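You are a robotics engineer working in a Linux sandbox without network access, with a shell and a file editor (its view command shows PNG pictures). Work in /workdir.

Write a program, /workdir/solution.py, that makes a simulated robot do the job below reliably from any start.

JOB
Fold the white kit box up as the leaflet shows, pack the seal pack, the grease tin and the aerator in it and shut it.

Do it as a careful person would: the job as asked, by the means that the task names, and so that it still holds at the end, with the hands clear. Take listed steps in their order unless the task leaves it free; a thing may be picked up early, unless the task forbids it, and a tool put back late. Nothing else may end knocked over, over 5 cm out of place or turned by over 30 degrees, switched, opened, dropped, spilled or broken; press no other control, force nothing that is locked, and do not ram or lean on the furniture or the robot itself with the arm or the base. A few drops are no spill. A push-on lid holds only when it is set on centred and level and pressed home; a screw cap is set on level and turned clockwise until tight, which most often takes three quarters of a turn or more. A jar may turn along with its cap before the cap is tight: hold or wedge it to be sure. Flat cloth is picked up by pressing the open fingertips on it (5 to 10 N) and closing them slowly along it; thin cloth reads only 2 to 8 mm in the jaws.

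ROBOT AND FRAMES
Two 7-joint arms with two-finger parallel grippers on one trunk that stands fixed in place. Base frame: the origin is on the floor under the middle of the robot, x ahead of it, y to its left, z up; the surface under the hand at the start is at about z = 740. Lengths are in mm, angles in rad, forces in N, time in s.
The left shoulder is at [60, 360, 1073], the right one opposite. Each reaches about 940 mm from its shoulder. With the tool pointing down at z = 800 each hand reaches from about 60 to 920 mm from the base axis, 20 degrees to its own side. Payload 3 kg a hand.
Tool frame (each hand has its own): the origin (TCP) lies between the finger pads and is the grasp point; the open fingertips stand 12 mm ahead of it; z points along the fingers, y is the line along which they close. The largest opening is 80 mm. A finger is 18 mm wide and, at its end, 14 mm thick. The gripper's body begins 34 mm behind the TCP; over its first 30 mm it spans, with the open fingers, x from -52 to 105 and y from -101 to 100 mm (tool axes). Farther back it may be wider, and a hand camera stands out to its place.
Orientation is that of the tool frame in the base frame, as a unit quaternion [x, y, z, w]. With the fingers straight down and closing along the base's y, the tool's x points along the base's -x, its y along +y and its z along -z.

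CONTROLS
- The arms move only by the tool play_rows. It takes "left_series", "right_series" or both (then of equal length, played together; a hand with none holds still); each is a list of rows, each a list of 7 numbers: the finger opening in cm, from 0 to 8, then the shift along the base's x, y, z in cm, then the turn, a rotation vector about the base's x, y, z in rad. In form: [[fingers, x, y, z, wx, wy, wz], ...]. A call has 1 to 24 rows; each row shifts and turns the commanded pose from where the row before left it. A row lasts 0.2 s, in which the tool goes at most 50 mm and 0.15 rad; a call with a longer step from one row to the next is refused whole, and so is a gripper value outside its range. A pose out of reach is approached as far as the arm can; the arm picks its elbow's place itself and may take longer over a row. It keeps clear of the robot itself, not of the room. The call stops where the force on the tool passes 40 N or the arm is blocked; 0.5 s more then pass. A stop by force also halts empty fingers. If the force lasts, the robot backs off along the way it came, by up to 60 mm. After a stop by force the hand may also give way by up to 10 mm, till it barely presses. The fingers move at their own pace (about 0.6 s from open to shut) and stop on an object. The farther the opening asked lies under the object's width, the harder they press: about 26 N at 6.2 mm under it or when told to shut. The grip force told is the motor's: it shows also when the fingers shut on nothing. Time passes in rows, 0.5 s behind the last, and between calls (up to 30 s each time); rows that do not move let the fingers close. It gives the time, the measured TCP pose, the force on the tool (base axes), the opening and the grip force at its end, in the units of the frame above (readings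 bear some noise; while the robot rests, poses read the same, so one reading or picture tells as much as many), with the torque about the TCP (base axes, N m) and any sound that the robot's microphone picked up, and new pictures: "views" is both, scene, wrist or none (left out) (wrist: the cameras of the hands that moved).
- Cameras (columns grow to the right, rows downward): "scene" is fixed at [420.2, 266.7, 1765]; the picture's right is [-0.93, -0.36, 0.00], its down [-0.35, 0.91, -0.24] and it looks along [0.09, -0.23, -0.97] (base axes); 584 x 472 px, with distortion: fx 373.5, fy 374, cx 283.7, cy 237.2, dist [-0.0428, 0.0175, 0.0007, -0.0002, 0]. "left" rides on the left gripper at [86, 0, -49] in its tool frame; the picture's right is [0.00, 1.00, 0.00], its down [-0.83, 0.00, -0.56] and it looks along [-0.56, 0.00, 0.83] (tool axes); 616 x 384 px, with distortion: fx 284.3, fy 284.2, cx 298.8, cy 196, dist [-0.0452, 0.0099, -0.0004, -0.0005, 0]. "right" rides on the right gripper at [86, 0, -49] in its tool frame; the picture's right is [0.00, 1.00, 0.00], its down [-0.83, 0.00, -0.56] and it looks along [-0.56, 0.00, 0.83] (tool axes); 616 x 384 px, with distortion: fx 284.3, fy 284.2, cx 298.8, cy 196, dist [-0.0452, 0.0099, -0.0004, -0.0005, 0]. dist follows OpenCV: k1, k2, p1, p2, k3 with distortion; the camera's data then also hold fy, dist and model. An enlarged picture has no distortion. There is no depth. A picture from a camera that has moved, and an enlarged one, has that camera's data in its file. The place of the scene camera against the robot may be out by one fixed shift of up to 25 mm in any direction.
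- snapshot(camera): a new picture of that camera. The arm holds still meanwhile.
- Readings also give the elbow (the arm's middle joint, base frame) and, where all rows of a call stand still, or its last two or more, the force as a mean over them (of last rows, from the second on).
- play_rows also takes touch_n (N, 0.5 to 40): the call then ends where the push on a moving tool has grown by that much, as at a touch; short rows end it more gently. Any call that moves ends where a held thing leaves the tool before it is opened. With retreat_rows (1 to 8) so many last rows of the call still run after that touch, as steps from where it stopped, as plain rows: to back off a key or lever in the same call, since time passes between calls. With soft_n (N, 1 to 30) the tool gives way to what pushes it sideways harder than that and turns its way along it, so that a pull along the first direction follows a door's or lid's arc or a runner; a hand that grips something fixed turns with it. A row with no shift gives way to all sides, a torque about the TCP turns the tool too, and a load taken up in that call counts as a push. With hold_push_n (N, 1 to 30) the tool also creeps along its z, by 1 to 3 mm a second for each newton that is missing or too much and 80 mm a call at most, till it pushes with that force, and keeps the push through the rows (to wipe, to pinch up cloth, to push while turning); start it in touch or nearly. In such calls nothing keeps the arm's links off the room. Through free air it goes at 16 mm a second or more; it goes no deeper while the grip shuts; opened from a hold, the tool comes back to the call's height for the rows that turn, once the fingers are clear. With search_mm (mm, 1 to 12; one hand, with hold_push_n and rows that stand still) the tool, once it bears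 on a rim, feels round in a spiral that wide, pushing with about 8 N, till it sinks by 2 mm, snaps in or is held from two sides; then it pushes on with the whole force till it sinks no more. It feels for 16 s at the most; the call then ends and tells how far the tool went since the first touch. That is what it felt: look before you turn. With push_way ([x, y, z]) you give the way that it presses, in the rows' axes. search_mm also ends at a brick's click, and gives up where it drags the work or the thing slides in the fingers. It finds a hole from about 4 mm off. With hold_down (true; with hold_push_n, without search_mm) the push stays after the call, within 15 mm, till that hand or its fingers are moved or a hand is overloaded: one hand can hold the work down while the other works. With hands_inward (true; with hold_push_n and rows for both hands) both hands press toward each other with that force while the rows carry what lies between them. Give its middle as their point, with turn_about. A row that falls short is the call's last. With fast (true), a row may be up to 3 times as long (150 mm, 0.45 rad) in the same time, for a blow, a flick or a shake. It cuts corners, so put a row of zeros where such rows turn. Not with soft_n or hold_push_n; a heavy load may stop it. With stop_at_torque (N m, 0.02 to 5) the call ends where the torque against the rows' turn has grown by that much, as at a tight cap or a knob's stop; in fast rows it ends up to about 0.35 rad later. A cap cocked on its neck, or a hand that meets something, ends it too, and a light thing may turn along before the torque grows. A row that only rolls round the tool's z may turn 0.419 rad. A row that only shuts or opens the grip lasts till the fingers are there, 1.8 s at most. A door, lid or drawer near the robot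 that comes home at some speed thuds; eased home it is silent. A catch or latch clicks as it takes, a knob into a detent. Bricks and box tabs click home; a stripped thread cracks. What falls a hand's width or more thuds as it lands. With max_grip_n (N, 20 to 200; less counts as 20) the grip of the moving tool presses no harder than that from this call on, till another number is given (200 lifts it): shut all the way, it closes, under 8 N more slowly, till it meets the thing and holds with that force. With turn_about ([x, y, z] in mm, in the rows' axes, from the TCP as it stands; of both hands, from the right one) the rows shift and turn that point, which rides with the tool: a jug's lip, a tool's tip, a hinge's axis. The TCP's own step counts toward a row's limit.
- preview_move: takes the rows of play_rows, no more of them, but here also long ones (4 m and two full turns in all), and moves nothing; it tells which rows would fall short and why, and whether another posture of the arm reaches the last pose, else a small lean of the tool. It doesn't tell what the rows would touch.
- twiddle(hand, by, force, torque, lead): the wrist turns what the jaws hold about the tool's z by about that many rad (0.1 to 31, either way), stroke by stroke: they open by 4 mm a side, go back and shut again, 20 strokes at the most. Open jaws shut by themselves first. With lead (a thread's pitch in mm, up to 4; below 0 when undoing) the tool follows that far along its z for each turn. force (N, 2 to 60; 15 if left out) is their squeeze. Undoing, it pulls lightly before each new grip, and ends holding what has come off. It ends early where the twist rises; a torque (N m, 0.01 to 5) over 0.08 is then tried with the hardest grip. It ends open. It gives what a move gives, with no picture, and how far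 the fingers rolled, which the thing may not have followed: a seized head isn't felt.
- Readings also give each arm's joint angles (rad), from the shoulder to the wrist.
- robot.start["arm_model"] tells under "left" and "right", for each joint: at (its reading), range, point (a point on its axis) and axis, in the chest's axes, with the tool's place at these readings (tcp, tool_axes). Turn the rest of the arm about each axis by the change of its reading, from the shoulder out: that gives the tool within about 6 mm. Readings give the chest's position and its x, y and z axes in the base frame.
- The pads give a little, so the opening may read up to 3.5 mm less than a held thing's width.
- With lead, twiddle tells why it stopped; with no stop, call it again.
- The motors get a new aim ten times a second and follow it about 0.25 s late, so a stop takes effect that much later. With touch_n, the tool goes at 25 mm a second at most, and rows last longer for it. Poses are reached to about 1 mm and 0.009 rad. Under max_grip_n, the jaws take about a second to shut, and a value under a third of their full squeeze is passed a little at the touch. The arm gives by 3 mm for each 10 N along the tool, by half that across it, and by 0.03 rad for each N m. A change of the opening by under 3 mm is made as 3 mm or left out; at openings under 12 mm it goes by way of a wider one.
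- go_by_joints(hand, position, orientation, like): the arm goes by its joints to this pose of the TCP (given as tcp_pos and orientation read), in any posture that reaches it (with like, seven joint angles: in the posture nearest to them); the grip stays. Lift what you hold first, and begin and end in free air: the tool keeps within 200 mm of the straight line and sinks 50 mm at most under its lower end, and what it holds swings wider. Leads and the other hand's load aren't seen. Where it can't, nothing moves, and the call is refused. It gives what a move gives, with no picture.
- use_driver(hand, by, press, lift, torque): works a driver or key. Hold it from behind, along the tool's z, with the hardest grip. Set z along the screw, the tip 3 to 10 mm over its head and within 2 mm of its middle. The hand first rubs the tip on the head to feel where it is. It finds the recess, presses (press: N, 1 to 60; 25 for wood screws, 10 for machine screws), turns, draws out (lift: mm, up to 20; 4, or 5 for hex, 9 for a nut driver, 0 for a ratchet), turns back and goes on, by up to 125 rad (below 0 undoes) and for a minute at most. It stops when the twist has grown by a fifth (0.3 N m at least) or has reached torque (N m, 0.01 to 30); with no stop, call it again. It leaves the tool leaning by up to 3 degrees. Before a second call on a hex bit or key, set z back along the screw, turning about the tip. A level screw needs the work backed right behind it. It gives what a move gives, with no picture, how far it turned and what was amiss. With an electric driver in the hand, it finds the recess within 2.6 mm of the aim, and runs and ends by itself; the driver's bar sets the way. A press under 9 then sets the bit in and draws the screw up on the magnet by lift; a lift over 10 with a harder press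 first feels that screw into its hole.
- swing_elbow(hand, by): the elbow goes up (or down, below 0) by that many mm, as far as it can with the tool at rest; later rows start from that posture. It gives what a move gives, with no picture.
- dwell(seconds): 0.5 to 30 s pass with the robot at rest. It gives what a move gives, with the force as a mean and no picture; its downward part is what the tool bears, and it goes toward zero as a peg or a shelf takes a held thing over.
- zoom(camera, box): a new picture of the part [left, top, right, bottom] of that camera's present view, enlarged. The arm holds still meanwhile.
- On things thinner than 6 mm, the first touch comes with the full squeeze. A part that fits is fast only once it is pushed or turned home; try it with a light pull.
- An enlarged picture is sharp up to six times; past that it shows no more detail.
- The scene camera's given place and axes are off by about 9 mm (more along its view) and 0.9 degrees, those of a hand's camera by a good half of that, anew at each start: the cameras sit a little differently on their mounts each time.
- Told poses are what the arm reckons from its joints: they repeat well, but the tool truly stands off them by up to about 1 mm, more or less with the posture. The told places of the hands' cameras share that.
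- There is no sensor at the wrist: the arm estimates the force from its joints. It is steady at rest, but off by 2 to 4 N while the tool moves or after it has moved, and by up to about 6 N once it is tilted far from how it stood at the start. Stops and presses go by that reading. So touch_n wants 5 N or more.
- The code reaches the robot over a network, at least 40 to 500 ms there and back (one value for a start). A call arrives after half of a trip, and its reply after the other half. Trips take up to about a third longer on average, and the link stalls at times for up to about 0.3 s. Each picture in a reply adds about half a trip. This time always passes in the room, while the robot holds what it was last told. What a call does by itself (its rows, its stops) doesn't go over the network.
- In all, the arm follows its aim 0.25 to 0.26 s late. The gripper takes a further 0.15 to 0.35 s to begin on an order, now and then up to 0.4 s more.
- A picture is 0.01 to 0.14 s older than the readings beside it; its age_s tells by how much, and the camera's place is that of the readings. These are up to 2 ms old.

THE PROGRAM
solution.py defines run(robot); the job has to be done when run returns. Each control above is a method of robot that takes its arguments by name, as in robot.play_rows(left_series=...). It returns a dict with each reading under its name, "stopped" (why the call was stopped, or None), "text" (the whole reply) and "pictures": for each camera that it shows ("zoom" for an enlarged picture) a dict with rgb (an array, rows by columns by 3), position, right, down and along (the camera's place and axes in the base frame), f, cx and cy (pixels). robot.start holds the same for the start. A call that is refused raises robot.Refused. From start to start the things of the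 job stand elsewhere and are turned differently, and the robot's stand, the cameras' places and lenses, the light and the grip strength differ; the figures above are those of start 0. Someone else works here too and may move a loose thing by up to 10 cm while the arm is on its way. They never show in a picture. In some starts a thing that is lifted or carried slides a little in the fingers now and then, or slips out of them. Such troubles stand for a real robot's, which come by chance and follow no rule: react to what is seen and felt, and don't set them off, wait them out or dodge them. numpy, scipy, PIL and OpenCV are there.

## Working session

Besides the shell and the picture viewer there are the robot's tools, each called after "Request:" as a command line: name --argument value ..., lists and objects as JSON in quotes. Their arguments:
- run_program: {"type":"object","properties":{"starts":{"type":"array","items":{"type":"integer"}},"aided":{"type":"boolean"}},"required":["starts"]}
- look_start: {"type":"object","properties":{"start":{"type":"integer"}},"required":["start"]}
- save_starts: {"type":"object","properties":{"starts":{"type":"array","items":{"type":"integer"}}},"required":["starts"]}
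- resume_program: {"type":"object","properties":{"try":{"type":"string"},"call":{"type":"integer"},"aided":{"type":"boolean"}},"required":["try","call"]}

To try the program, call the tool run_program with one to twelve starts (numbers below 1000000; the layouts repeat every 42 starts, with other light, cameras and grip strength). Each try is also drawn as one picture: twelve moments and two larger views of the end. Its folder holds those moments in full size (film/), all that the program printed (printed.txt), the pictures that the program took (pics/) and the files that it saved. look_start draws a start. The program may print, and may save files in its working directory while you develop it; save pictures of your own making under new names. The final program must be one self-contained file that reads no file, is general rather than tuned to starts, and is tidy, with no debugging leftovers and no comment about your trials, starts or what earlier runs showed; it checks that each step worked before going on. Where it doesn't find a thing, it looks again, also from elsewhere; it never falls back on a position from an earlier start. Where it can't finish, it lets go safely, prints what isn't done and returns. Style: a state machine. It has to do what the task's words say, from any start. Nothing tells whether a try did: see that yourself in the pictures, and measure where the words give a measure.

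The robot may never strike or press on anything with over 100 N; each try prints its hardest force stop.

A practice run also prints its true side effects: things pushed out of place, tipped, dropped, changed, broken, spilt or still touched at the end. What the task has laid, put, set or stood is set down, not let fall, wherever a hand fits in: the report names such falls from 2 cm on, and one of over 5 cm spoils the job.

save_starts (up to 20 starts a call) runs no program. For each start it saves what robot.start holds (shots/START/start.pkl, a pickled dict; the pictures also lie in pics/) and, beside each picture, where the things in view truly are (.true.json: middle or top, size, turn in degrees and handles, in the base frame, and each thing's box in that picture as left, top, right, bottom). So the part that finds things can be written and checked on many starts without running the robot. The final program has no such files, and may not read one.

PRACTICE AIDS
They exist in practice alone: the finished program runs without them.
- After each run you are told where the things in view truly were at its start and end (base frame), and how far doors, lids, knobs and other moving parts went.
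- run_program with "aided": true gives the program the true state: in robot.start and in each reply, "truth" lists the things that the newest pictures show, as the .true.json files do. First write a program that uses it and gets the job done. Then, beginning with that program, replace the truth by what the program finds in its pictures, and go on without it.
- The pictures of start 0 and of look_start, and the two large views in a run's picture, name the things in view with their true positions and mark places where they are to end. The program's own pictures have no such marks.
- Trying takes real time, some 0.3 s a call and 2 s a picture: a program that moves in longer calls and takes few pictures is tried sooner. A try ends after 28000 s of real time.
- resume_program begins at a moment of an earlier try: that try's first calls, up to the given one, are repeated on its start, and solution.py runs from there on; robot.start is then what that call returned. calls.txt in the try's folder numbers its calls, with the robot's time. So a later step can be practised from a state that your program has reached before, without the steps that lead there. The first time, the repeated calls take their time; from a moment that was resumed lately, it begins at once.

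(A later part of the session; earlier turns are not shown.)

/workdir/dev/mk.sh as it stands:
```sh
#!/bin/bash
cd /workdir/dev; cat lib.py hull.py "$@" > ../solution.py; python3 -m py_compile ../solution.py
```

```bash
cd /workdir && ls && ls src && wc -l src/*.py && cat src/mk.sh && cat src/a_head.py src/b_box.py
```

```text
__pycache__
dev
geo.py
m0.png
m1.png
mont.py
pics
pl.sh
pr.sh
runs
shots
solution.py
src
start0
summ.py
a_head.py
b_box.py
c_see.py
d_arms.py
dry.py
e_job.py
mk.sh
z_dev.py
   60 src/a_head.py
   96 src/b_box.py
  284 src/c_see.py
  104 src/d_arms.py
   49 src/dry.py
  823 src/e_job.py
   55 src/z_dev.py
 1471 total
#!/bin/bash
cd /workdir/src; cat a_head.py b_box.py c_see.py d_arms.py e_job.py "$@" > ../solution.py; python3 -m py_compile ../solution.py
"""Fold the white kit box, pack the seal pack, the grease tin and the aerator, and shut it.

Lengths are in mm, angles in degrees, forces in N. Places on the box are given in the box frame:
its origin is on the bench under the middle of the box floor, X runs away from the robot,
Y toward the lid and Z up. The hand on the front wall's side is "fore", the other one "aft".
"""
import itertools
import math
from collections import namedtuple

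import cv2
import numpy as np
from scipy.optimize import least_squares
from scipy.spatial.transform import Rotation

BENCH = 740.0                       # height of the bench top
CARD = 2.8                          # thickness of the card
TIP = 13.1                          # fingertips ahead of the TCP
FINGER = 14.0                       # thickness of a fingertip
SIDE_OF = {"left": 1, "right": -1}
OTHER = {"left": "right", "right": "left"}
NEAR, FAR = -1, 1


class Trouble(Exception):
    """A step did not go as it should."""


def vec(*values):
    return np.array(values, float)


UP = vec(0, 0, 1)


def sin(angle):
    return math.sin(math.radians(angle))


def cos(angle):
    return math.cos(math.radians(angle))


def unit(v):
    return v / np.linalg.norm(v)


def turn(axis, angle):
    return Rotation.from_rotvec(unit(axis) * math.radians(angle)).as_matrix()


def tool_axes(z, x):
    return np.column_stack([x, np.cross(z, x), z])


def steps(start, end, count):
    """Even steps from start (left out) to end."""
    return np.linspace(start, end, count + 1)[1:]


# ---------------------------------------------------------------------------- the box

SIDE_X, SIDE_HEIGHT, EAR_Y = 91.5, 48.4, 93.2
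WALL_Y, WALL_HEIGHT = 96.6, 48.1
LID_LENGTH, WING_X = 182.9, 87.0
FRONT_END, FLAP_END = -196.0, 368.0

Panel = namedtuple("Panel", "parent hinge outward outline")


def both_halves(*half):
    return list(half) + [(-x, y) for x, y in reversed(half)]


def cut_blank():
    """The panels as they lie in the flat blank, each after the one that it hangs on."""
    panels = {
        "floor": Panel(None, None, None, both_halves((91.5, -96.6), (91.5, 96.6))),
        "front": Panel("floor", (0, -96.6), (0, -1), both_halves((93, -144.5), (93, -96.6))),
        "top": Panel("front", (0, -144.5), (0, -1), both_halves((89, -151.4), (89, -144.5))),
        "inner": Panel("top", (0, -151.4), (0, -1), both_halves(
            (32, -196), (35, -199.2), (65.5, -199.2), (68, -196), (86, -196), (88.5, -151.4))),
        "back": Panel("floor", (0, 96.6), (0, 1), both_halves((91.7, 96.6), (91.7, 144.7))),
        "lid": Panel("back", (0, 144.7), (0, 1), both_halves((87, 144.7), (87, 327.6))),
        "flap": Panel("lid", (0, 327.6), (0, 1), both_halves((82, 327.6), (71, 368))),
    }
    wall = [(91.5, -93.2), (139.7, -93.2), (139.7, 93.2), (91.5, 93.2)]
    wing = [(87, 151), (99, 156), (110.5, 167), (119, 180), (127.2, 196), (127.2, 306.5), (87, 322.3)]
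    for s in (NEAR, FAR):
        panels["side", s] = Panel("floor", (91.5 * s, 0), (s, 0), [(s * x, y) for x, y in wall])
        panels["wing", s] = Panel("lid", (87 * s, 0), (s, 0), [(s * x, y) for x, y in wing])
        for end, tip in ((-1, 152), (1, 149.5)):
            ear = [(94.7, 93.2), (137.7, 93.2), (137.7, tip - 20), (128, tip), (94.7, tip)]
            panels["ear", s, end] = Panel(("side", s), (0, 93.2 * end), (0, end),
                                          [(s * x, end * y) for x, y in ear])
    return panels


def rim_points(outline):
    """Points along an outline and the outward normal at each."""
    corners = np.array([(x, y, CARD / 2) for x, y in outline])
    points, normals = [], []
    for a, b in zip(corners, np.roll(corners, -1, 0)):
        count = round(np.linalg.norm(b - a) / 7)
        normal = np.cross(unit(b - a), UP)
        if cv2.pointPolygonTest(np.float32(outline), tuple(((a + b) / 2 + normal)[:2]), False) > 0:
            normal = -normal
        points += [a + (b - a) * (k + 0.5) / count for k in range(count)]
        normals += [normal] * count
    return corners, np.array(points), np.array(normals)


PANELS = cut_blank()
RIMS = {name: rim_points(panel.outline) for name, panel in PANELS.items()}
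LOCKED_WALL = {"front": 90, "top": 81, "inner": 98}


class Box:
    """The box's place ("x", "y", "yaw") and the angle of each crease, under its panel's name."""

    def __init__(self, values):
        self.values = values
        yaw = values["yaw"]
        self.origin = vec(values["x"], values["y"], BENCH)
        away = vec(cos(yaw), sin(yaw), 0) * (1 if cos(yaw) > 0 else -1)
        self.axes = np.column_stack([away, vec(-sin(yaw), cos(yaw), 0), UP])

    def __getitem__(self, name):
        return self.values.get(name, 0.0)

    def changed(self, values):
        return Box({**self.values, **values})

    def to_base(self, points):
        return self.origin + np.asarray(points, float) @ self.axes.T

    def to_box(self, points):
        return (points - self.origin) @ self.axes

    def placements(self):
        """For each panel, the matrix and shift that take it from the flat blank to the base frame."""
        placed = {"floor": (self.axes, self.origin)}
        for name, panel in PANELS.items():
            if panel.parent:
                matrix, shift = placed[panel.parent]
                if self[name]:
                    hinge = vec(*panel.hinge, CARD / 2)
                    fold = turn(np.cross(vec(*panel.outward, 0), UP), self[name])
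                    matrix, shift = matrix @ fold, shift + matrix @ (hinge - fold @ hinge)
                placed[name] = matrix, shift
        return placed

    def outlines(self):
        return [RIMS[name][0] @ matrix.T + shift for name, (matrix, shift) in self.placements().items()]
```

```bash
cd /workdir && cat src/c_see.py
```

```text
# ---------------------------------------------------------------------------- seeing

BENCH_COLOUR = vec(130, 91, 64)
MOUNT_SPREAD = vec(5, 5, 5, 0.01, 0.01, 0.01)       # how far a hand camera may sit off: mm, rad


def is_bench(rgb):
    r, g, b = np.moveaxis(rgb, -1, 0)
    return (g > 0.6 * r) & (g < 0.8 * r) & (b > 0.38 * r) & (b < 0.64 * r) & (r > 35)


def is_card(rgb):
    r, g, b = np.moveaxis(rgb, -1, 0)
    return (g > 0.85 * r) & (g < 1.1 * r) & (b > 0.68 * r) & (b < 1.15 * r) & (b > 75)


def is_blue(rgb):
    r, g, b = np.moveaxis(rgb, -1, 0)
    return (b > 1.15 * r + 8) & (b > g)


def is_green(rgb):
    r, g, b = np.moveaxis(rgb, -1, 0)
    return (g > 1.08 * r) & (g > 1.2 * b) & (g > 60)


def fill(mask, polygons):
    for polygon in polygons:
        cv2.fillPoly(mask, [np.int32(np.round(polygon * 16))], 1, shift=4)
    return mask


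class View:
    """A hand camera's picture, its colours balanced on the bench top."""

    def __init__(self, hand, picture, mounts):
        self.hand, self.camera, self.mounts = hand, picture, mounts
        self.position = np.array(picture["position"], float)
        self.axes = np.column_stack([picture[k] for k in ("right", "down", "along")])
        rgb = picture["rgb"].astype(np.float32)
        r, g, b = np.moveaxis(rgb, -1, 0)
        brown = (g > 0.58 * r) & (g < 0.82 * r) & (b > 0.38 * r) & (b < 0.66 * r) & (r > 50)
        if brown.sum() > 3000:
            rgb *= np.float32(BENCH_COLOUR / np.median(rgb[brown], axis=0))
        self.rgb = rgb
        self.size = vec(rgb.shape[1], rgb.shape[0])

    def project(self, points, mount=None):
        """Pixels of points in the base frame, and whether each lies in the picture."""
        mount = self.mounts[self.hand] if mount is None else mount
        camera = self.camera
        p = ((points - self.position) @ self.axes - mount[:3]) @ Rotation.from_rotvec(mount[3:]).as_matrix()
        depth = np.maximum(p[..., 2], 5.0)
        x, y = p[..., 0] / depth, p[..., 1] / depth
        r2 = np.minimum(x * x + y * y, 2.5)
        k1, k2, p1, p2, k3 = camera["dist"]
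        radial = 1 + r2 * (k1 + r2 * (k2 + r2 * k3))
        column = camera["cx"] + camera["f"] * (x * radial + 2 * p1 * x * y + p2 * (r2 + 2 * np.minimum(x * x, r2)))
        row = camera["cy"] + camera["fy"] * (y * radial + 2 * p2 * x * y + p1 * (r2 + 2 * np.minimum(y * y, r2)))
        pixels = np.stack([column, row], -1)
        return pixels, (p[..., 2] > 30) & np.all((pixels > 3) & (pixels < self.size - 4), axis=-1)

    def sample(self, pixels):
        pixels = np.float32(pixels)
        return cv2.remap(self.rgb, pixels[..., 0], pixels[..., 1], cv2.INTER_LINEAR)

    def colours(self, grid):
        """The picture's colour at a grid of points in the base frame; black where it doesn't reach."""
        pixels, seen = self.project(grid)
        return self.sample(pixels) * seen[..., None]

    def silhouette(self, box):
        mask = np.zeros(self.rgb.shape[:2], np.uint8)
        for outline in box.outlines():
            along = np.linspace(outline, np.roll(outline, -1, 0), 4, endpoint=False, axis=1)
            fill(mask, [np.clip(self.project(along.reshape(-1, 3))[0], -3000, 3000)])
        return mask

    def edges(self, box, reach):
        """Follow the box's silhouette and find the step from card to bench within `reach` pixels of it."""
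        names, flat, ahead, outer = [], [], [], []
        for name, (matrix, shift) in box.placements().items():
            _, points, normals = RIMS[name]
            facing = (self.position - matrix @ points[0] - shift) @ matrix[:, 2]
            points = points + UP * math.copysign(CARD / 2, facing)
            names += [name] * len(points)
            flat.append(points)
            ahead.append((points + np.cross(UP, normals)) @ matrix.T + shift)
            outer.append((points + normals) @ matrix.T + shift)
        flat = np.vstack(flat)
        pixels, seen = self.project(place_points(box, names, flat))
        normals = (self.project(np.vstack(ahead))[0] - pixels) @ vec((0, 1), (-1, 0))
        normals /= np.linalg.norm(normals, axis=1, keepdims=True) + 1e-9
        normals *= np.sign(np.sum(normals * (self.project(np.vstack(outer))[0] - pixels), 1, keepdims=True))
        mask = self.silhouette(box)
        for gap in (2.5, 6):
            beside = np.int32(np.clip(np.round(pixels + gap * normals), 0, self.size - 1))
            seen &= mask[beside[:, 1], beside[:, 0]] == 0
        if not seen.any():
            return Edges([], flat[seen], pixels[seen], normals[seen], np.zeros(0), 0)
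        index = np.flatnonzero(seen)
        pixels, normals = pixels[index], normals[index]

        offsets = np.arange(-reach - 5, reach + 7.1, 0.5)
        profile = self.sample(pixels[:, None] + offsets[None, :, None] * normals[:, None])
        card, bench, blue = is_card(profile), is_bench(profile), profile[..., 2]
        k = np.arange(10, len(offsets) - 14)
        drop = blue[:, k - 2] - blue[:, k + 2]
        valid = card[:, k - 5] & card[:, k - 3] & (bench[:, k + 8] | bench[:, k + 13]) & ~card[:, k + 5]
        best = np.argmax(np.where(valid, drop, 0), axis=1)
        rows = np.arange(len(best))
        good = valid[rows, best] & (drop[rows, best] > 18)
        around = k[best][:, None] + np.arange(-3, 4)
        slope = np.maximum(blue[rows[:, None], around - 1] - blue[rows[:, None], around + 1], 1e-3) ** 2
        off = np.sum(slope * offsets[around], 1) / slope.sum(1)
        return Edges([names[i] for i in index[good]], flat[index[good]],
                     (pixels + off[:, None] * normals)[good], normals[good], off[good], len(index))


Edges = namedtuple("Edges", "names flat pixels normals off tried")


def place_points(box, names, flat):
    """Base-frame places of points that are given on the flat blank, each with its panel's name."""
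    placed, points, start = box.placements(), np.empty_like(flat), 0
    for name, run in itertools.groupby(names):
        end = start + len(list(run))
        points[start:end] = flat[start:end] @ placed[name][0].T + placed[name][1]
        start = end
    return points


def fit_box(views, box, free, reaches=(10, 5, 2.5), calibrate=False):
    """Move the `free` values of the box, and with `calibrate` the cameras' mounts, onto the edges seen."""
    mounts = views[0].mounts
    hands = sorted(mounts) if calibrate else []
    for reach in reaches:
        found = [(view, view.edges(box, reach)) for view in views]
        start = vec(*[box[name] for name in free])

        def unpack(x):
            tried = dict(mounts, **dict(zip(hands, x[len(free):].reshape(-1, 6) * MOUNT_SPREAD)))
            return box.changed(dict(zip(free, start + x[:len(free)]))), tried

        def misfit(x):
            moved, tried = unpack(x)
            parts = [x[:len(free)] * 0.05, x[len(free):] * 0.5]
            for view, edges in found:
                pixels = view.project(place_points(moved, edges.names, edges.flat), tried[view.hand])[0]
                parts.append(np.sum((pixels - edges.pixels) * edges.normals, 1))
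            return np.concatenate(parts)

        first = np.concatenate([np.zeros(len(free))] + [mounts[hand] / MOUNT_SPREAD for hand in hands])
        box, tried = unpack(least_squares(misfit, first, loss="cauchy", f_scale=reach / 4, max_nfev=12).x)
        mounts.update(tried)
    return box


def support(views, box, panels=None):
    """How many points of the silhouette (of these panels) lie on an edge, and their share of all."""
    hits = tried = 0
    for view in views:
        edges = view.edges(box, 2.5)
        hits += sum(abs(off) < 1.5 and (panels is None or name in panels)
                    for name, off in zip(edges.names, edges.off))
        tried += edges.tried
    return hits, hits / max(tried, 1)


def likeliest(views, boxes, reach=8):
    """The one of these boxes whose silhouette has the most edge close by."""
    return max(boxes, key=lambda box: sum(np.sum(1 - abs(view.edges(box, reach).off) / (reach + 2))
                                          for view in views))


def level_grid(xs, ys, height):
    x, y = np.meshgrid(xs, ys, indexing="ij")
    return np.stack([x, y, np.full(x.shape, BENCH + height)], -1)


class BenchMap:
    """A plan of the bench in square cells, put together from several views."""

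    CELL = 4.0
    XS, YS = np.arange(200, 1150, CELL), np.arange(-800, 800, CELL)

    def __init__(self, views):
        grid = level_grid(self.XS, self.YS, 1)
        self.points = grid[..., :2]
        colours = [view.colours(grid) for view in views]
        self.bench = np.any([is_bench(c) for c in colours], axis=0)
        self.card = np.any([is_card(c) & (c[..., 2] > 125) for c in colours], axis=0) & ~self.bench

    def footprint(self, polygons):
        corner = vec(self.YS[0], self.XS[0])
        return fill(np.zeros(self.bench.shape, np.uint8), [(p[:, 1::-1] - corner) / self.CELL for p in polygons]) > 0

    def distance_to(self, cells):
        return cv2.distanceTransform(np.uint8(~cells), cv2.DIST_L2, 5) * self.CELL

    def find_blank(self):
        """The flat blank that best matches the card, with bench all round it."""
        pad = 100
        evidence = np.pad(np.float32(self.card) - np.float32(self.bench), pad)
        best, found = -np.inf, None
        for yaw in range(0, 360, 3):
            outlines = Box({"x": 0, "y": 0, "yaw": yaw}).outlines()
            shape = fill(np.zeros((2 * pad + 1,) * 2, np.uint8), [p[:, 1::-1] / self.CELL + pad for p in outlines])
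            pattern = 3 * np.float32(shape) - 2 * np.float32(cv2.dilate(shape, np.ones((11, 11), np.uint8)))
            _, score, _, (column, row) = cv2.minMaxLoc(cv2.matchTemplate(evidence, pattern, cv2.TM_CCORR))
            if score > best:
                best, found = score, Box({"x": self.XS[row], "y": self.YS[column], "yaw": yaw})
        return found

    def survey(self, box, items):
        """Find the bench's front edge, and the part of its top that only the job's things stand on."""
        covered = self.distance_to(self.footprint(box.outlines())) < 10
        for item in items:
            covered |= np.linalg.norm(self.points - item.place, axis=-1) < item.radius + 25
        plain = cv2.morphologyEx(np.uint8(self.bench), cv2.MORPH_CLOSE, np.ones((3, 3), np.uint8))
        plain = cv2.morphologyEx(plain, cv2.MORPH_OPEN, np.ones((7, 15), np.uint8)) > 0
        _, labels, stats, _ = cv2.connectedComponentsWithStats(np.uint8(plain | covered), connectivity=4)
        top = labels == 1 + np.argmax(stats[1:, cv2.CC_STAT_AREA])
        rows = (top & plain).sum(1) + (covered.sum(1) * 0.5) > 0.3 * top.sum(1).max()
        self.edge = self.XS[np.argmax(rows)]
        top &= self.points[..., 0] >= self.edge
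        self.top = cv2.morphologyEx(np.uint8(top), cv2.MORPH_CLOSE, np.ones((9, 9), np.uint8)) > 0

    def depth(self, y_low, y_high):
        """Up to which x the bench is free between these two y."""
        blocked = ~self.top[:, (self.YS > y_low) & (self.YS < y_high)].all(1) & (self.XS > self.edge + 150)
        return self.XS[np.argmax(blocked)]


Kind = namedtuple("Kind", "colour yellowish length width face_area slot")
ITEMS = {
    "seal pack": Kind(is_blue, False, 70, 45, (2400, 6500), (0, 35)),
    "grease tin": Kind(is_green, False, 48, 48, (1100, 2700), (35, -40)),
    "aerator": Kind(is_green, True, 24, 24, (110, 750), (-42, -40)),
}
ITEM_HEIGHT = 20.0
Item = namedtuple("Item", "name place heading radius")


def find_items(view, name, middle, span, cell=1.0):
    """All things round `middle` that show whole, with the item's colour and size and bench or card about them."""
    kind = ITEMS[name]
    grid = level_grid(*(np.arange(c - s, c + s, cell) for c, s in zip(middle, span)), ITEM_HEIGHT + 1)
    colours = view.colours(grid)
    mask = cv2.morphologyEx(np.uint8(kind.colour(colours)), cv2.MORPH_CLOSE, np.ones((3, 3), np.uint8))
    unseen = cv2.dilate(np.uint8(colours.sum(-1) == 0), np.ones((5, 5), np.uint8))
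    found = []
    for contour in cv2.findContours(mask, cv2.RETR_EXTERNAL, cv2.CHAIN_APPROX_NONE)[0]:
        face = cv2.fillConvexPoly(np.zeros_like(mask), cv2.convexHull(contour), 1) > 0
        if not kind.face_area[0] < face.sum() * cell ** 2 < kind.face_area[1] or unseen[face].any():
            continue
        around = colours[cv2.dilate(np.uint8(face), np.ones((int(40 / cell),) * 2, np.uint8)) > face]
        red, _, blue = np.median(colours[face & (mask > 0)], axis=0)
        if np.mean(is_bench(around) | is_card(around)) < 0.4 or (red > 1.25 * blue) != kind.yellowish:
            continue
        points = grid[face][:, :2]
        if kind.length == kind.width:
            found.append(Item(name, points.mean(0), None, kind.width / 2))
        else:
            found.append(Item(name, *fit_block(points, view.position, kind), math.hypot(kind.length, kind.width) / 2))
    return found


def fit_block(points, eye, kind):
    """Middle and heading of a block from its silhouette, which holds its top and the sides that show."""
    ways = np.array([(cos(a), sin(a)) for a in range(0, 360, 10)])
    extent = (points @ ways.T).max(0)
    shrink = ITEM_HEIGHT / (eye[2] - BENCH)
    corners = np.array([(a * kind.length / 2, b * kind.width / 2, 0) for a in (-1, 1) for b in (-1, 1)])

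    def misfit(x):
        top = x[:2] + (corners @ turn(UP, x[2]).T)[:, :2]
        return (np.vstack([top, top + (eye[:2] - top) * shrink]) @ ways.T).max(0) + x[3] - extent

    fits = [least_squares(misfit, [*points.mean(0), heading, 0], loss="soft_l1") for heading in (0, 45, 90, 135)]
    x = min(fits, key=lambda fit: fit.cost).x
    return x[:2], x[2]
```

```bash
cd /workdir && cat src/d_arms.py src/z_dev.py
```

```text
# ---------------------------------------------------------------------------- moving

Pose = namedtuple("Pose", "position rotation gap", defaults=(None, None, None))


class Arms:
    """Both arms: turns way points into rows, and keeps the last readings."""

    def __init__(self, robot):
        self.robot = robot
        self.readings = dict(robot.start)
        self.mounts = {hand: np.zeros(6) for hand in SIDE_OF}
        self.aim = {hand: Pose(gap=self.gap(hand)) for hand in SIDE_OF}
        self.clicks = 0
        self.settle(*SIDE_OF)

    def position(self, hand):
        return np.array(self.readings[hand + "_tcp_pos"], float)

    def rotation(self, hand):
        return Rotation.from_quat(self.readings[hand + "_orientation"]).as_matrix()

    def force(self, hand):
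        return np.array(self.readings[hand + "_contact_force"], float)

    def gap(self, hand):
        return self.readings[hand + "_finger_gap"]

    def settle(self, *hands):
        """Count further moves from where these hands truly are."""
        for hand in hands:
            self.aim[hand] = Pose(self.position(hand), self.rotation(hand), self.aim[hand].gap)

    def call(self, control, **arguments):
        try:
            reply = getattr(self.robot, control)(**arguments)
        except self.robot.Refused as refusal:
            raise Trouble(f"the robot refused a move: {refusal}") from refusal
        self.readings.update(reply)
        self.clicks += str(reply.get("heard")).count("click")
        return reply

    def wait(self, seconds):
        self.call("dwell", seconds=seconds)

    def view(self, hand):
        return View(hand, self.call("snapshot", camera=hand)["pictures"][hand], self.mounts)

    def move(self, paths, step=40.0, **options):
        """Take each hand through its way points, in step with the other; None in a Pose keeps that part."""
        length, ways = max(len(path) for path in paths.values()), {}
        for hand, path in paths.items():
            way = [self.aim[hand]]
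            for pose in list(path) + [Pose()] * (length - len(path)):
                way.append(Pose(*(old if new is None else new for old, new in zip(way[-1], pose))))
            ways[hand] = way
        rows = {hand: [] for hand in ways}
        for k in range(length):
            legs = {hand: (way[k + 1].position - way[k].position,
                           Rotation.from_matrix(way[k + 1].rotation @ way[k].rotation.T).as_rotvec())
                    for hand, way in ways.items()}
            count = max(1, *(math.ceil(max(np.linalg.norm(shift) / step, np.linalg.norm(twist) / 0.13) - 1e-6)
                             for shift, twist in legs.values()))
            for hand, (shift, twist) in legs.items():
                rows[hand] += [vec(ways[hand][k + 1].gap / 10, *shift / count / 10, *twist / count).tolist()] * count
        for start in range(0, len(next(iter(rows.values()))), 24):
            series = {hand + "_series": rows[hand][start:start + 24] for hand in rows}
            try:
                reply = self.call("play_rows", **series, **options)
                if reply["stopped"] or "out of reach" in reply["text"]:
                    raise Trouble(reply["stopped"] or "a pose was out of reach")
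            except Trouble:
                for hand in ways:
                    self.aim[hand] = Pose(self.position(hand), self.rotation(hand), self.gap_asked(hand))
                raise
            for hand in ways:
                self.aim[hand] = self.aim[hand]._replace(gap=series[hand + "_series"][-1][0] * 10)
        for hand, way in ways.items():
            self.aim[hand] = way[-1]

    def gap_asked(self, hand):
        """The opening that leaves the fingers as they are."""
        return 0.0 if self.readings[hand + "_finger_force"] > 5 else float(np.clip(self.gap(hand), 0, 80))

    def go(self, hand, *path, **options):
        self.move({hand: path}, **options)

    def touch(self, hand, pose, force):
        """Go gently to a pose; tell whether something stopped the hand on its way."""
        try:
            self.go(hand, pose, step=4, touch_n=force)
        except Trouble:
            if "touch" not in str(self.readings["stopped"]):
                raise
            return True
        return False

    def shift(self, hand, by, **options):
        self.go(hand, Pose(self.aim[hand].position + by), **options)

    def set_gap(self, hand, gap, **options):
        self.go(hand, Pose(gap=gap), **options)



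# ======================= development wrappers
import inspect as _ins, time as _time
np.set_printoptions(precision=1,suppress=True,linewidth=200)
_log=open('log.txt','w'); _T={}; _J=[]
def _w(*a): _log.write(' '.join(str(x) for x in a)+'\n'); _log.flush()
print=lambda *a: _w('##',*a)
_SHORT={'back wall':'bw','lid':'lid','right back ear':'rbe','right lid wing':'rw','left back ear':'lbe','left lid wing':'lw','lid flap':'flap','right side':'rs','left side':'ls','right front ear':'rfe','left front ear':'lfe','inner wall':'iw','front wall':'fw','wall top':'wt'}
_call=Arms.call; _last={}
def _call2(s,control,**k):
    try: r=_call(s,control,**k)
    except Trouble as e: _w('REFUSED',e); raise
    s.n=getattr(s,'n',0)+1
    fs=[f for f in _ins.stack(0)[1:] if 'self' in f.frame.f_locals and isinstance(f.frame.f_locals['self'],Job) and f.function[0]!='_']
    tag='<'.join(f.function for f in fs[:2])+(f':{fs[0].lineno}' if fs else '')
    for t in r.get('truth') or []: _T[t['name']]=t
    ch=''
    for n,t in _T.items():
        if 'now' in t and n[14:] in _SHORT:
            if abs(t['now']-_last.get(n,0))>=1.5: ch+=f" {_SHORT[n[14:]]}={t['now']:.0f}"; _last[n]=t['now']
        elif n in ITEMS or n=='white kit box':
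            v=vec(*t['centre'],t['tilt']/3)
            if n not in _last or np.abs(v-_last[n]).max()>2.5: ch+=f" {n.split()[-1]}@{v[0]:.0f},{v[1]:.0f},{v[2]:.0f}/{t['yaw']:.0f}/{t['tilt']}"; _last[n]=v
    j=_J[0]; B=j.box.axes if j.box else np.eye(3); hs=(j.fore,j.aft) if j.box else ('left','right')
    o=' '.join('%s[%.0f %.0f %.0f]g%.1f'%(c,*(s.force(h)@B),s.gap(h)) for c,h in zip('FA',hs))
    x=''.join(' !'+l[:260] for l in r['text'].split('\n') if 'out of reach' in l or l.startswith('heard'))
    if control!='snapshot' or ch: _w(s.n,tag,o,ch,('STOP '+r['stopped'][:150]) if r.get('stopped') else '',x)
    return r
Arms.call=_call2
_init=Job.__init__
def _init2(s,robot): _J[:]=[s]; _init(s,robot)
Job.__init__=_init2
def _err(box):
    t=_T.get('white kit box')
    if not t: return ''
    return 'err '+str(box.to_box(vec(*t['centre']))[:2])+' %.1f'%((t['yaw']-box['yaw']+180)%360-180)
def _short(box): return ' '.join(f"{k if isinstance(k,str) else k[0]+''.join('-+'[i>0] for i in k[1:])}={v:.1f}" for k,v in box.values.items() if k not in LOCKED_WALL and k[0]!='ear')
_loc=Job.locate
def _loc2(s,*a,**k):
    v=_loc(s,*a,**k); _w('= LOCATE',_short(s.box),'sup %d %.2f'%support(v,s.box),_err(s.box)); _save(s); return v
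Job.locate=_loc2
_ct=Job.choose_target
def _ct2(s):
    t=_ct(s); _w('= SURVEY',_short(s.box),_err(s.box),'edge',s.plan.edge,'depth',s.plan.depth(t['y']-260,t['y']+260),'target',t['x'],{h[0]:m*vec(1,1,1,57,57,57) for h,m in s.arms.mounts.items()},[(i.place,i.heading and round(i.heading)) for i in s.items.values()]); return t
Job.choose_target=_ct2
_si=Job.sight
def _si2(s,name,hand):
    m=_si(s,name,hand); t=_T.get(name); i=s.items[name]
    _w('= SIGHT',name,m and round(m,1),i.place,*(['err',i.place-t['centre'][:2],i.heading and round((i.heading-t['yaw']+90)%180-90,1)] if t else [])); return m
Job.sight=_si2
import pickle as _pk
_saved={}
def _save(s):
    _saved[getattr(s.arms,'n',0)]=dict(box=s.box.values,mounts={h:m.copy() for h,m in s.arms.mounts.items()},items={n:tuple(i) for n,i in s.items.items()},packed=list(s.packed),folded=set(s.folded),tray_held=s.tray_held,target=s.target and s.target.values,edge=s.plan and s.plan.edge)
    _pk.dump(_saved,open('states.pkl','wb'))
```

```bash
cd /workdir && sed -n 1,420p src/e_job.py
```

```text
FINGERTIPS = vec(0, 0, TIP)


def upright(hand, spin, lean=0.0):
    """Fingers down, the camera toward the robot and then spun outward; the wrist leans away by `lean`."""
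    return turn(vec(0, 1, 0), lean) @ tool_axes(-UP, vec(-cos(spin), SIDE_OF[hand] * sin(spin), 0))


def lowest_tip(rotation):
    """The lower edge of the fingertips, in the tool frame."""
    return vec(-8 * np.clip(rotation[2, 0] * 10, -1, 1), 0, TIP)


def pad_tip(rotation, facing, gap):
    """The tip of the pad that looks along `facing`, in the tool frame."""
    return vec(0, -gap / 2 * np.sign(facing @ rotation[:, 1]), TIP)


def back_tip(rotation, facing, gap):
    """The tip of the finger's back that looks along `facing`, in the tool frame."""
    return vec(0, (gap / 2 + FINGER) * np.sign(facing @ rotation[:, 1]), TIP)


def lid_point(opening, x, along, above=0.0):
    """A point by the lid, in the box frame, when the back wall is up and the lid `opening` degrees ajar."""
    return vec(x, WALL_Y - along * cos(opening) + above * sin(opening),
               CARD / 2 + WALL_HEIGHT + along * sin(opening) + above * cos(opening))


def pitched(point, angle):
    """A point of the box when the box is tipped forward over the foot of its front wall."""
    foot = vec(0, -98, 0)
    return foot + turn(vec(1, 0, 0), angle) @ (point - foot)


# ---------------------------------------------------------------------------- the job

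PLACE = ("x", "y", "yaw")
SIDES = (("side", FAR), ("side", NEAR))
SURVEY_POSES = ((470, 270, 1130, 0, 12), (560, 400, 1080, 60, 5), (600, 200, 1100, 20, 0), (480, 430, 1100, -20, 15))
WORK_SPACE = vec((-185, -310, 0), (185, -310, 0), (185, 405, 0), (-185, 405, 0))


class Job:
    """One method for each state; it checks its work and returns the next state."""

    def __init__(self, robot):
        self.arms = Arms(robot)
        self.box = self.plan = self.target = None
        self.items = {}
        self.packed = []
        self.folded = set()
        self.tray_held = False
        self.carried = None

    # ---- the box frame

    @property
    def fore(self):
        return "left" if self.box.axes[1, 1] < 0 else "right"

    @property
    def aft(self):
        return OTHER[self.fore]

    def way(self, x, y, z):
        return self.box.axes @ vec(x, y, z)

    def tilt(self, toward_x=0.0, toward_y=0.0):
        """The turn that leans an upright thing toward +X and then toward +Y."""
        x, y, _ = self.box.axes.T
        return turn(np.cross(UP, y), toward_y) @ turn(np.cross(UP, x), toward_x)

    def stance(self, hand, spin, toward_x=0.0, toward_y=0.0):
        """Fingers down, the camera toward the robot and then spun to the hand's own side; then leant."""
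        own = -1 if hand == self.fore else 1
        return self.tilt(toward_x, toward_y) @ tool_axes(-UP, self.way(-cos(spin), own * sin(spin), 0))

    def pose(self, point, rotation, gap=None, on_tool=FINGERTIPS):
        """The pose that brings a point of the tool to a point of the box frame."""
        return Pose(self.box.to_base(point) - rotation @ on_tool, rotation, gap)

    def where(self, hand, on_tool=FINGERTIPS):
        return self.box.to_box(self.arms.position(hand) + self.arms.rotation(hand) @ on_tool)

    def felt(self, hand):
        return self.arms.force(hand) @ self.box.axes

    # ---- small moves and checks

    def raised(self, hand, height):
        position = self.arms.aim[hand].position
        return Pose(vec(*position[:2], max(BENCH + height, position[2] + 15)))

    def lift(self, *hands, height=90):
        self.arms.move({hand: [self.raised(hand, 0), self.raised(hand, height)] for hand in hands})
        self.arms.settle(*hands)

    def park(self, *hands):
        """Take the hands to where they are out of the way and their cameras see the box."""
        lid_up = self.box["back"] > 0 or self.tray_held
        paths = {}
        for hand in hands:
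            own = -1 if hand == self.fore else 1
            point = (0, own * 310, 270) if lid_up else (0, 70 + own * 260, 200)
            paths[hand] = [self.raised(hand, 270 if lid_up else 100), self.pose(point, self.stance(hand, 90), 80)]
        self.arms.move(paths)

    def grip_card(self, hand, what):
        self.arms.set_gap(hand, 0)
        self.check_grip(hand, what)

    def check_grip(self, hand, what):
        if not 1.2 < self.arms.gap(hand) < 5.5:
            raise Trouble(f"the {what} is not between the fingers")

    def press_with(self, hand, force):
        """Trim the place of a hand that bears on something until it feels this force."""
        for _ in range(2):
            self.arms.shift(hand, self.box.axes @ np.clip((self.felt(hand) - force) / vec(4, 4, 3.2), -4, 4))

    def locate(self, free=(), hands=tuple(SIDE_OF), seeds=()):
        """Measure the box's place and the `free` creases; look wider, and from elsewhere, if it isn't there."""
        for shift in (None, (-50, 0, 60), (70, 0, 20)):
            if shift:
                self.arms.move({hand: [Pose(self.arms.aim[hand].position + self.way(*shift))] for hand in hands})
            views = [self.arms.view(hand) for hand in hands]
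            for box in self.guesses(views, seeds):
                box = fit_box(views, box, free if self.tray_held else PLACE + tuple(free))
                hits, share = support(views, box)
                if hits >= 30 and share > 0.4:
                    self.box = box
                    return views
        raise Trouble("the box was not found")

    def guesses(self, views, seeds):
        """The box where it last was; then, if no hand holds it, the best of all places round about."""
        box = likeliest(views, [self.box.changed(seed) for seed in seeds]) if seeds else self.box
        yield box
        if not self.tray_held:
            for span, count, turns in ((112, 15, (0,)), (16, 5, (-12, -8, -4, 0, 4, 8, 12))):
                shifts = np.linspace(-span, span, count)
                box = likeliest(views, [box.changed({"x": box["x"] + dx, "y": box["y"] + dy, "yaw": box["yaw"] + dt})
                                        for dx in shifts for dy in shifts for dt in turns], reach=12)
            yield box

    def check_unmoved(self, hand):
        """With this hand's camera, make sure that the box still lies where it was measured."""
        views = [self.arms.view(hand)]
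        box = fit_box(views, self.box, PLACE)
        if support(views, box)[0] < 15 or np.linalg.norm(box.origin - self.box.origin) > 5:
            raise Trouble("the box has been moved")

    # ---- finding everything

    def survey(self):
        views = []
        for x, y, z, spin, lean in SURVEY_POSES:
            self.arms.move({hand: [Pose(vec(x, y * side, z), upright(hand, spin, lean), 80)]
                            for hand, side in SIDE_OF.items()})
            views += [self.arms.view(hand) for hand in SIDE_OF]
            self.box = fit_box(views, BenchMap(views).find_blank(), PLACE, reaches=(14, 7, 4))
            if all(self.spot(name, views) for name in ITEMS):
                break
        else:
            raise Trouble("not all three things were found")
        views += self.calibration_views()
        self.box = fit_box(views, self.box, PLACE, reaches=(12, 6, 3, 2.5), calibrate=True)
        if support(views, self.box)[1] < 0.7:
            for mount in self.arms.mounts.values():
                mount[:] = 0
            raise Trouble("the blank was not found, or was moved while it was looked at")
        for name in ITEMS:
            self.spot(name, views)
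        self.plan = BenchMap(views)
        self.plan.survey(self.box, self.items.values())
        self.target = self.choose_target()
        return self.clear

    def calibration_views(self):
        """Views of the blank from several sides, which show how the cameras sit on the hands."""
        x, y, _ = self.box.to_base((0, 85, 0))
        x, y = np.clip(x, 520, 640), np.clip(y, -60, 60)
        views = []
        for ahead, aside, z, spin in ((-40, 200, 950, 10), (0, 220, 980, 85), (50, 220, 1000, 160)):
            self.arms.move({hand: [Pose(vec(x + ahead, y + aside * side, z), upright(hand, spin))]
                            for hand, side in SIDE_OF.items()})
            views += [self.arms.view(hand) for hand in SIDE_OF]
        return views

    def spot(self, name, views):
        """Look for an item all over the bench; keep the sighting from the nearest camera."""
        sightings = []
        for view in views:
            for item in find_items(view, name, (640, 0), (330, 680), cell=2.0):
                ring = vec(*item.place, BENCH) + (item.radius + 22) * np.array(
                    [(cos(a), sin(a), 0) for a in range(0, 360, 10)])
                if is_bench(view.colours(ring[None])).mean() > 0.25:
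                    sightings.append((np.linalg.norm(vec(*item.place, BENCH) - view.position), item))
        if sightings:
            self.items[name] = min(sightings, key=lambda sighting: sighting[0])[1]
        return bool(sightings)

    def choose_target(self):
        """Where to fold: square to the bench, between the arms, over the bench and clear of the leaflet."""
        y = 50 * SIDE_OF[self.fore]
        x = max(self.plan.edge + 108, min(530, self.plan.depth(y - 260, y + 260) - 215))
        return Box({"x": x, "y": y, "yaw": 180 * round(self.box["yaw"] / 180)})

    # ---- making room

    def clear(self):
        """Set aside the items that lie where the blank or the hands have to go."""
        plan = self.plan
        stages = [self.box.changed({k: self.box[k] + (self.target[k] - self.box[k]) * t for k in PLACE})
                  for t in np.linspace(0, 1, 12)]
        room = plan.distance_to(plan.footprint([self.target.to_base(WORK_SPACE)] +
                                               [outline for box in stages for outline in box.outlines()]))
        for name, item in self.items.items():
            distance = np.linalg.norm(plan.points - item.place, axis=-1)
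            if room.flat[distance.argmin()] > item.radius + 4:
                continue
            hand = "left" if item.place[1] > self.box.to_base((0, 85, 0))[1] else "right"
            reach = np.linalg.norm(plan.points - vec(60, 360 * SIDE_OF[hand]), axis=-1)
            margins = [room - item.radius - 20, plan.distance_to(~plan.top) - item.radius - 35,
                       plan.distance_to(~plan.top & (plan.points[..., 0] > plan.edge + 150) &
                                        (abs(plan.points[..., 1]) < 480)) - 130, reach - 360, 730 - reach]
            margins += [np.linalg.norm(plan.points - other.place, axis=-1) - other.radius - item.radius - 45
                        for other in self.items.values() if other is not item]
            cost = distance + 50 * sum(np.maximum(-margin, 0) for margin in margins)
            place = plan.points.reshape(-1, 2)[cost.argmin()]
            self.arms.go(OTHER[hand], self.raised(OTHER[hand], 260), self.standby(OTHER[hand]))
            rotation = self.pick(name, hand)
            self.carry(hand, vec(*place, BENCH), rotation, 40)
            self.items[name] = item._replace(place=place)
            return self.clear
        return self.place

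    def standby(self, hand):
        return Pose(vec(520, 380 * SIDE_OF[hand], BENCH + 290), upright(hand, 90), 80)

    def place(self):
        """Slide the blank to its working place under both hands' fingertips."""
        arms = self.arms
        self.park(*SIDE_OF)
        self.locate()
        box, target = self.box, self.target
        off = box.origin - target.origin
        twist = target["yaw"] - box["yaw"]
        if -5 < off[0] < 9 and abs(off[1]) < 25 and abs(twist) < 2.5:
            return self.sides
        points = {self.fore: vec(0, -50, CARD), self.aft: vec(0, 240, CARD)}

        def over(height):
            return {hand: [self.pose(point + UP * height, self.stance(hand, 90), 80)] for hand, point in points.items()}

        arms.move(over(100))
        self.check_unmoved(self.aft)
        arms.move(over(14))
        arms.move(over(-2.6), step=4)
        swing = turn(UP, twist)
        goal = target.origin - unit(off) * min(6.0, np.linalg.norm(off))
        arms.move({hand: [Pose(goal + swing @ (arms.aim[hand].position - box.origin), swing @ arms.aim[hand].rotation)]
                   for hand in points}, step=8)
        self.box = box.changed({k: target[k] for k in PLACE})
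        self.lift(*SIDE_OF)
        return self.place

    # ---- side walls and ears

    def hold_down(self, y, force):
        """The aft hand pins the flat lid to the bench."""
        rotation = self.stance(self.aft, 90, 0, 24)

        def at(height):
            return self.pose((0, y, CARD + height), rotation, 80, lowest_tip(rotation))

        self.arms.go(self.aft, at(75))
        self.check_unmoved(self.fore)
        self.arms.go(self.aft, at(16))
        self.arms.go(self.aft, at(-force / 2.8), step=4)
        self.press_with(self.aft, vec(0, 0, force))

    def sides(self):
        self.park(*SIDE_OF)
        self.locate(SIDES, seeds=[dict(zip(SIDES, angles)) for angles in itertools.product((0, 25, 55, 82), repeat=2)])
        low = [side for side in (FAR, NEAR) if self.box["side", side] < 68]
        if not low:
            return self.ears
        self.hold_down(168, 28)
        for side in low:
            self.press_with(self.aft, vec(-6 * side, 0, 28))
            if self.box["side", side] > 15 or any(self.break_crease(side) for _ in range(3)):
                self.fold_over(side)
        self.park(self.fore)
        self.lift(self.aft)
        return self.sides

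    def side_finger(self, side, y):
        """Poses of the fore hand by the place of its pad's tip: outward from a side's crease, and up."""
        rotation = self.stance(self.fore, 90, 3 * side, -18)
        tip = pad_tip(rotation, self.way(-side, 0, 0), 80) + lowest_tip(rotation) - FINGERTIPS

        def at(outward, height):
            return self.pose(((SIDE_X + outward) * side, y, height), rotation, 80, tip)

        def now():
            x, _, z = self.where(self.fore, tip)
            return x * side - SIDE_X, z

        return at, now

    def break_crease(self, side):
        """Press a pad against the flat side's cut edge and lift it by friction; tell whether it came up."""
        arms, hand, push = self.arms, self.fore, 14.0
        at, now = self.side_finger(side, 78)
        arms.go(hand, *[at(SIDE_HEIGHT + 7, z) for z in ((70, 12) if now()[1] > 45 else (12,))])
        arms.settle(hand)
        idle = self.felt(hand)
        arms.go(hand, at(SIDE_HEIGHT + 4, -2.5), step=4)
        floor = now()[1]
        radius = SIDE_HEIGHT - push / 2.3 - 2
        arms.go(hand, at(radius, -3.5), step=3)
        for start, end in ((0, 10), (10, 22), (22, 48)):
            arms.go(hand, *[at(radius * cos(a) - 2 * sin(a), floor + radius * sin(a) + 2 * cos(a))
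                            for a in steps(start, end, (end - start) // 4)])
            pressure = (self.felt(hand) - idle) @ vec(side * cos(end), 0, sin(end))
            if pressure < 2.5:
                break
            radius -= np.clip((push - pressure) / 2.5, -2, 3)
        else:
            arms.wait(2)
        arms.go(hand, at(SIDE_HEIGHT + 3, now()[1] * 0.8), at(SIDE_HEIGHT + 7, 12), step=8)
        return pressure >= 2.5

    def fold_over(self, side):
        """Push a started side far past upright, so that it springs back to about upright."""
        arms, hand = self.arms, self.fore
        at, now = self.side_finger(side, 70)
        start, overlap = 19, 13.8
        arms.go(hand, *[at(SIDE_HEIGHT + 7, z) for z in ((70, 12) if now()[1] > 45 else (12,))])
        arms.settle(hand)
        arms.go(hand, at(SIDE_HEIGHT + 6, 2), step=5)
        short = SIDE_HEIGHT - overlap
        arms.go(hand, *[at(SIDE_HEIGHT * cos(a) + 1.4 * sin(a) - 2, SIDE_HEIGHT * sin(a) - overlap) if a < 90 else
                        at(short * cos(a) - 0.6 * sin(a), 1.4 + short * sin(a) + 0.6 * cos(a))
                        for a in np.linspace(start, 150, 21)])
        arms.wait(8)
        arms.go(hand, at(now()[0] + 12, SIDE_HEIGHT + 6), at(10, 72), step=10)
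        arms.settle(hand)

    def ears(self):
        self.park(*SIDE_OF)
        self.locate(SIDES)
        self.hold_down(250, 24)
        for end, side in itertools.product((-1, 1), (FAR, NEAR)):
            if ("ear", side, end) not in self.folded:
                self.twist_ear(side, end)
        self.park(self.fore)
        self.lift(self.aft)
        return self.front_wall

    def twist_ear(self, side, end):
        arms, hand = self.arms, self.fore
        ahead = self.way(0, end, 0)
        axis = np.cross(ahead, self.way(-side, 0, 0))

        def at(angle, height, gap):
            swing = turn(axis, angle)
            point = vec(SIDE_X * side, EAR_Y * end, height) + 43 * (swing @ ahead) @ self.box.axes
            return self.pose(point, swing @ self.stance(hand, 90), gap)

        arms.go(hand, at(0, 72, 40))
        arms.settle(hand)
        arms.go(hand, at(0, 30, 40), step=15)
        self.grip_card(hand, "ear")
        arms.go(hand, *[at(a, 31.5, 0) for a in steps(0, 135, 24)])
        arms.wait(8)
        self.check_grip(hand, "ear")
        arms.go(hand, *[at(a, 31.5, 0) for a in steps(135, 84, 8)])
        self.folded.add(("ear", side, end))
        self.box = self.box.changed({("ear", side, end): 80})
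        arms.set_gap(hand, 24)
        arms.go(hand, at(84, 72, 24), step=15)

    # ---- the rolled front wall

    def front_wall(self):
        arms = self.arms
        self.park(*SIDE_OF)
        self.locate(SIDES)
        clicks = arms.clicks
        self.raise_front_wall()
        self.roll_inner_wall()
        arms.set_gap(self.aft, 30)
        self.lift(*SIDE_OF)
        self.park(self.aft)
        rotation = self.stance(self.fore, 0)
        arms.go(self.fore, self.pose((0, -93, 90), rotation, 0), self.pose((0, -93, 64), rotation))
        arms.settle(self.fore)
        arms.go(self.fore, self.pose((0, -93, 45), rotation), step=4)
        self.lift(self.fore)
        if arms.clicks == clicks:
            raise Trouble("the front wall's tabs did not click home")
        self.box = self.box.changed({**LOCKED_WALL, **{name: 90 for name in SIDES},
                                     **{("ear", side, -1): 90 for side in (NEAR, FAR)}})
        return self.back_wall

    def front_finger(self, y, height, lean, gap=50.0, pad=False):
        """A pose of the fore hand by the back of its rear finger, or by the pad of its rear finger."""
        rotation = self.stance(self.fore, 0, 0, -lean)
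        tip = pad_tip(rotation, self.way(0, -1, 0), gap) if pad else back_tip(rotation, self.way(0, 1, 0), gap)
        return self.pose((-55, y, height), rotation, gap, tip)

    def raise_front_wall(self):
        """The aft hand tips the blank up by its near side, so that a finger gets below the front end."""
        arms, fore, aft, finger = self.arms, self.fore, self.aft, self.front_finger
        heel, grip = vec(0, FLAP_END, 0), vec(-SIDE_X, 45, 16)

        def tipped(angle, gap=0.0, lift=0.0):
```

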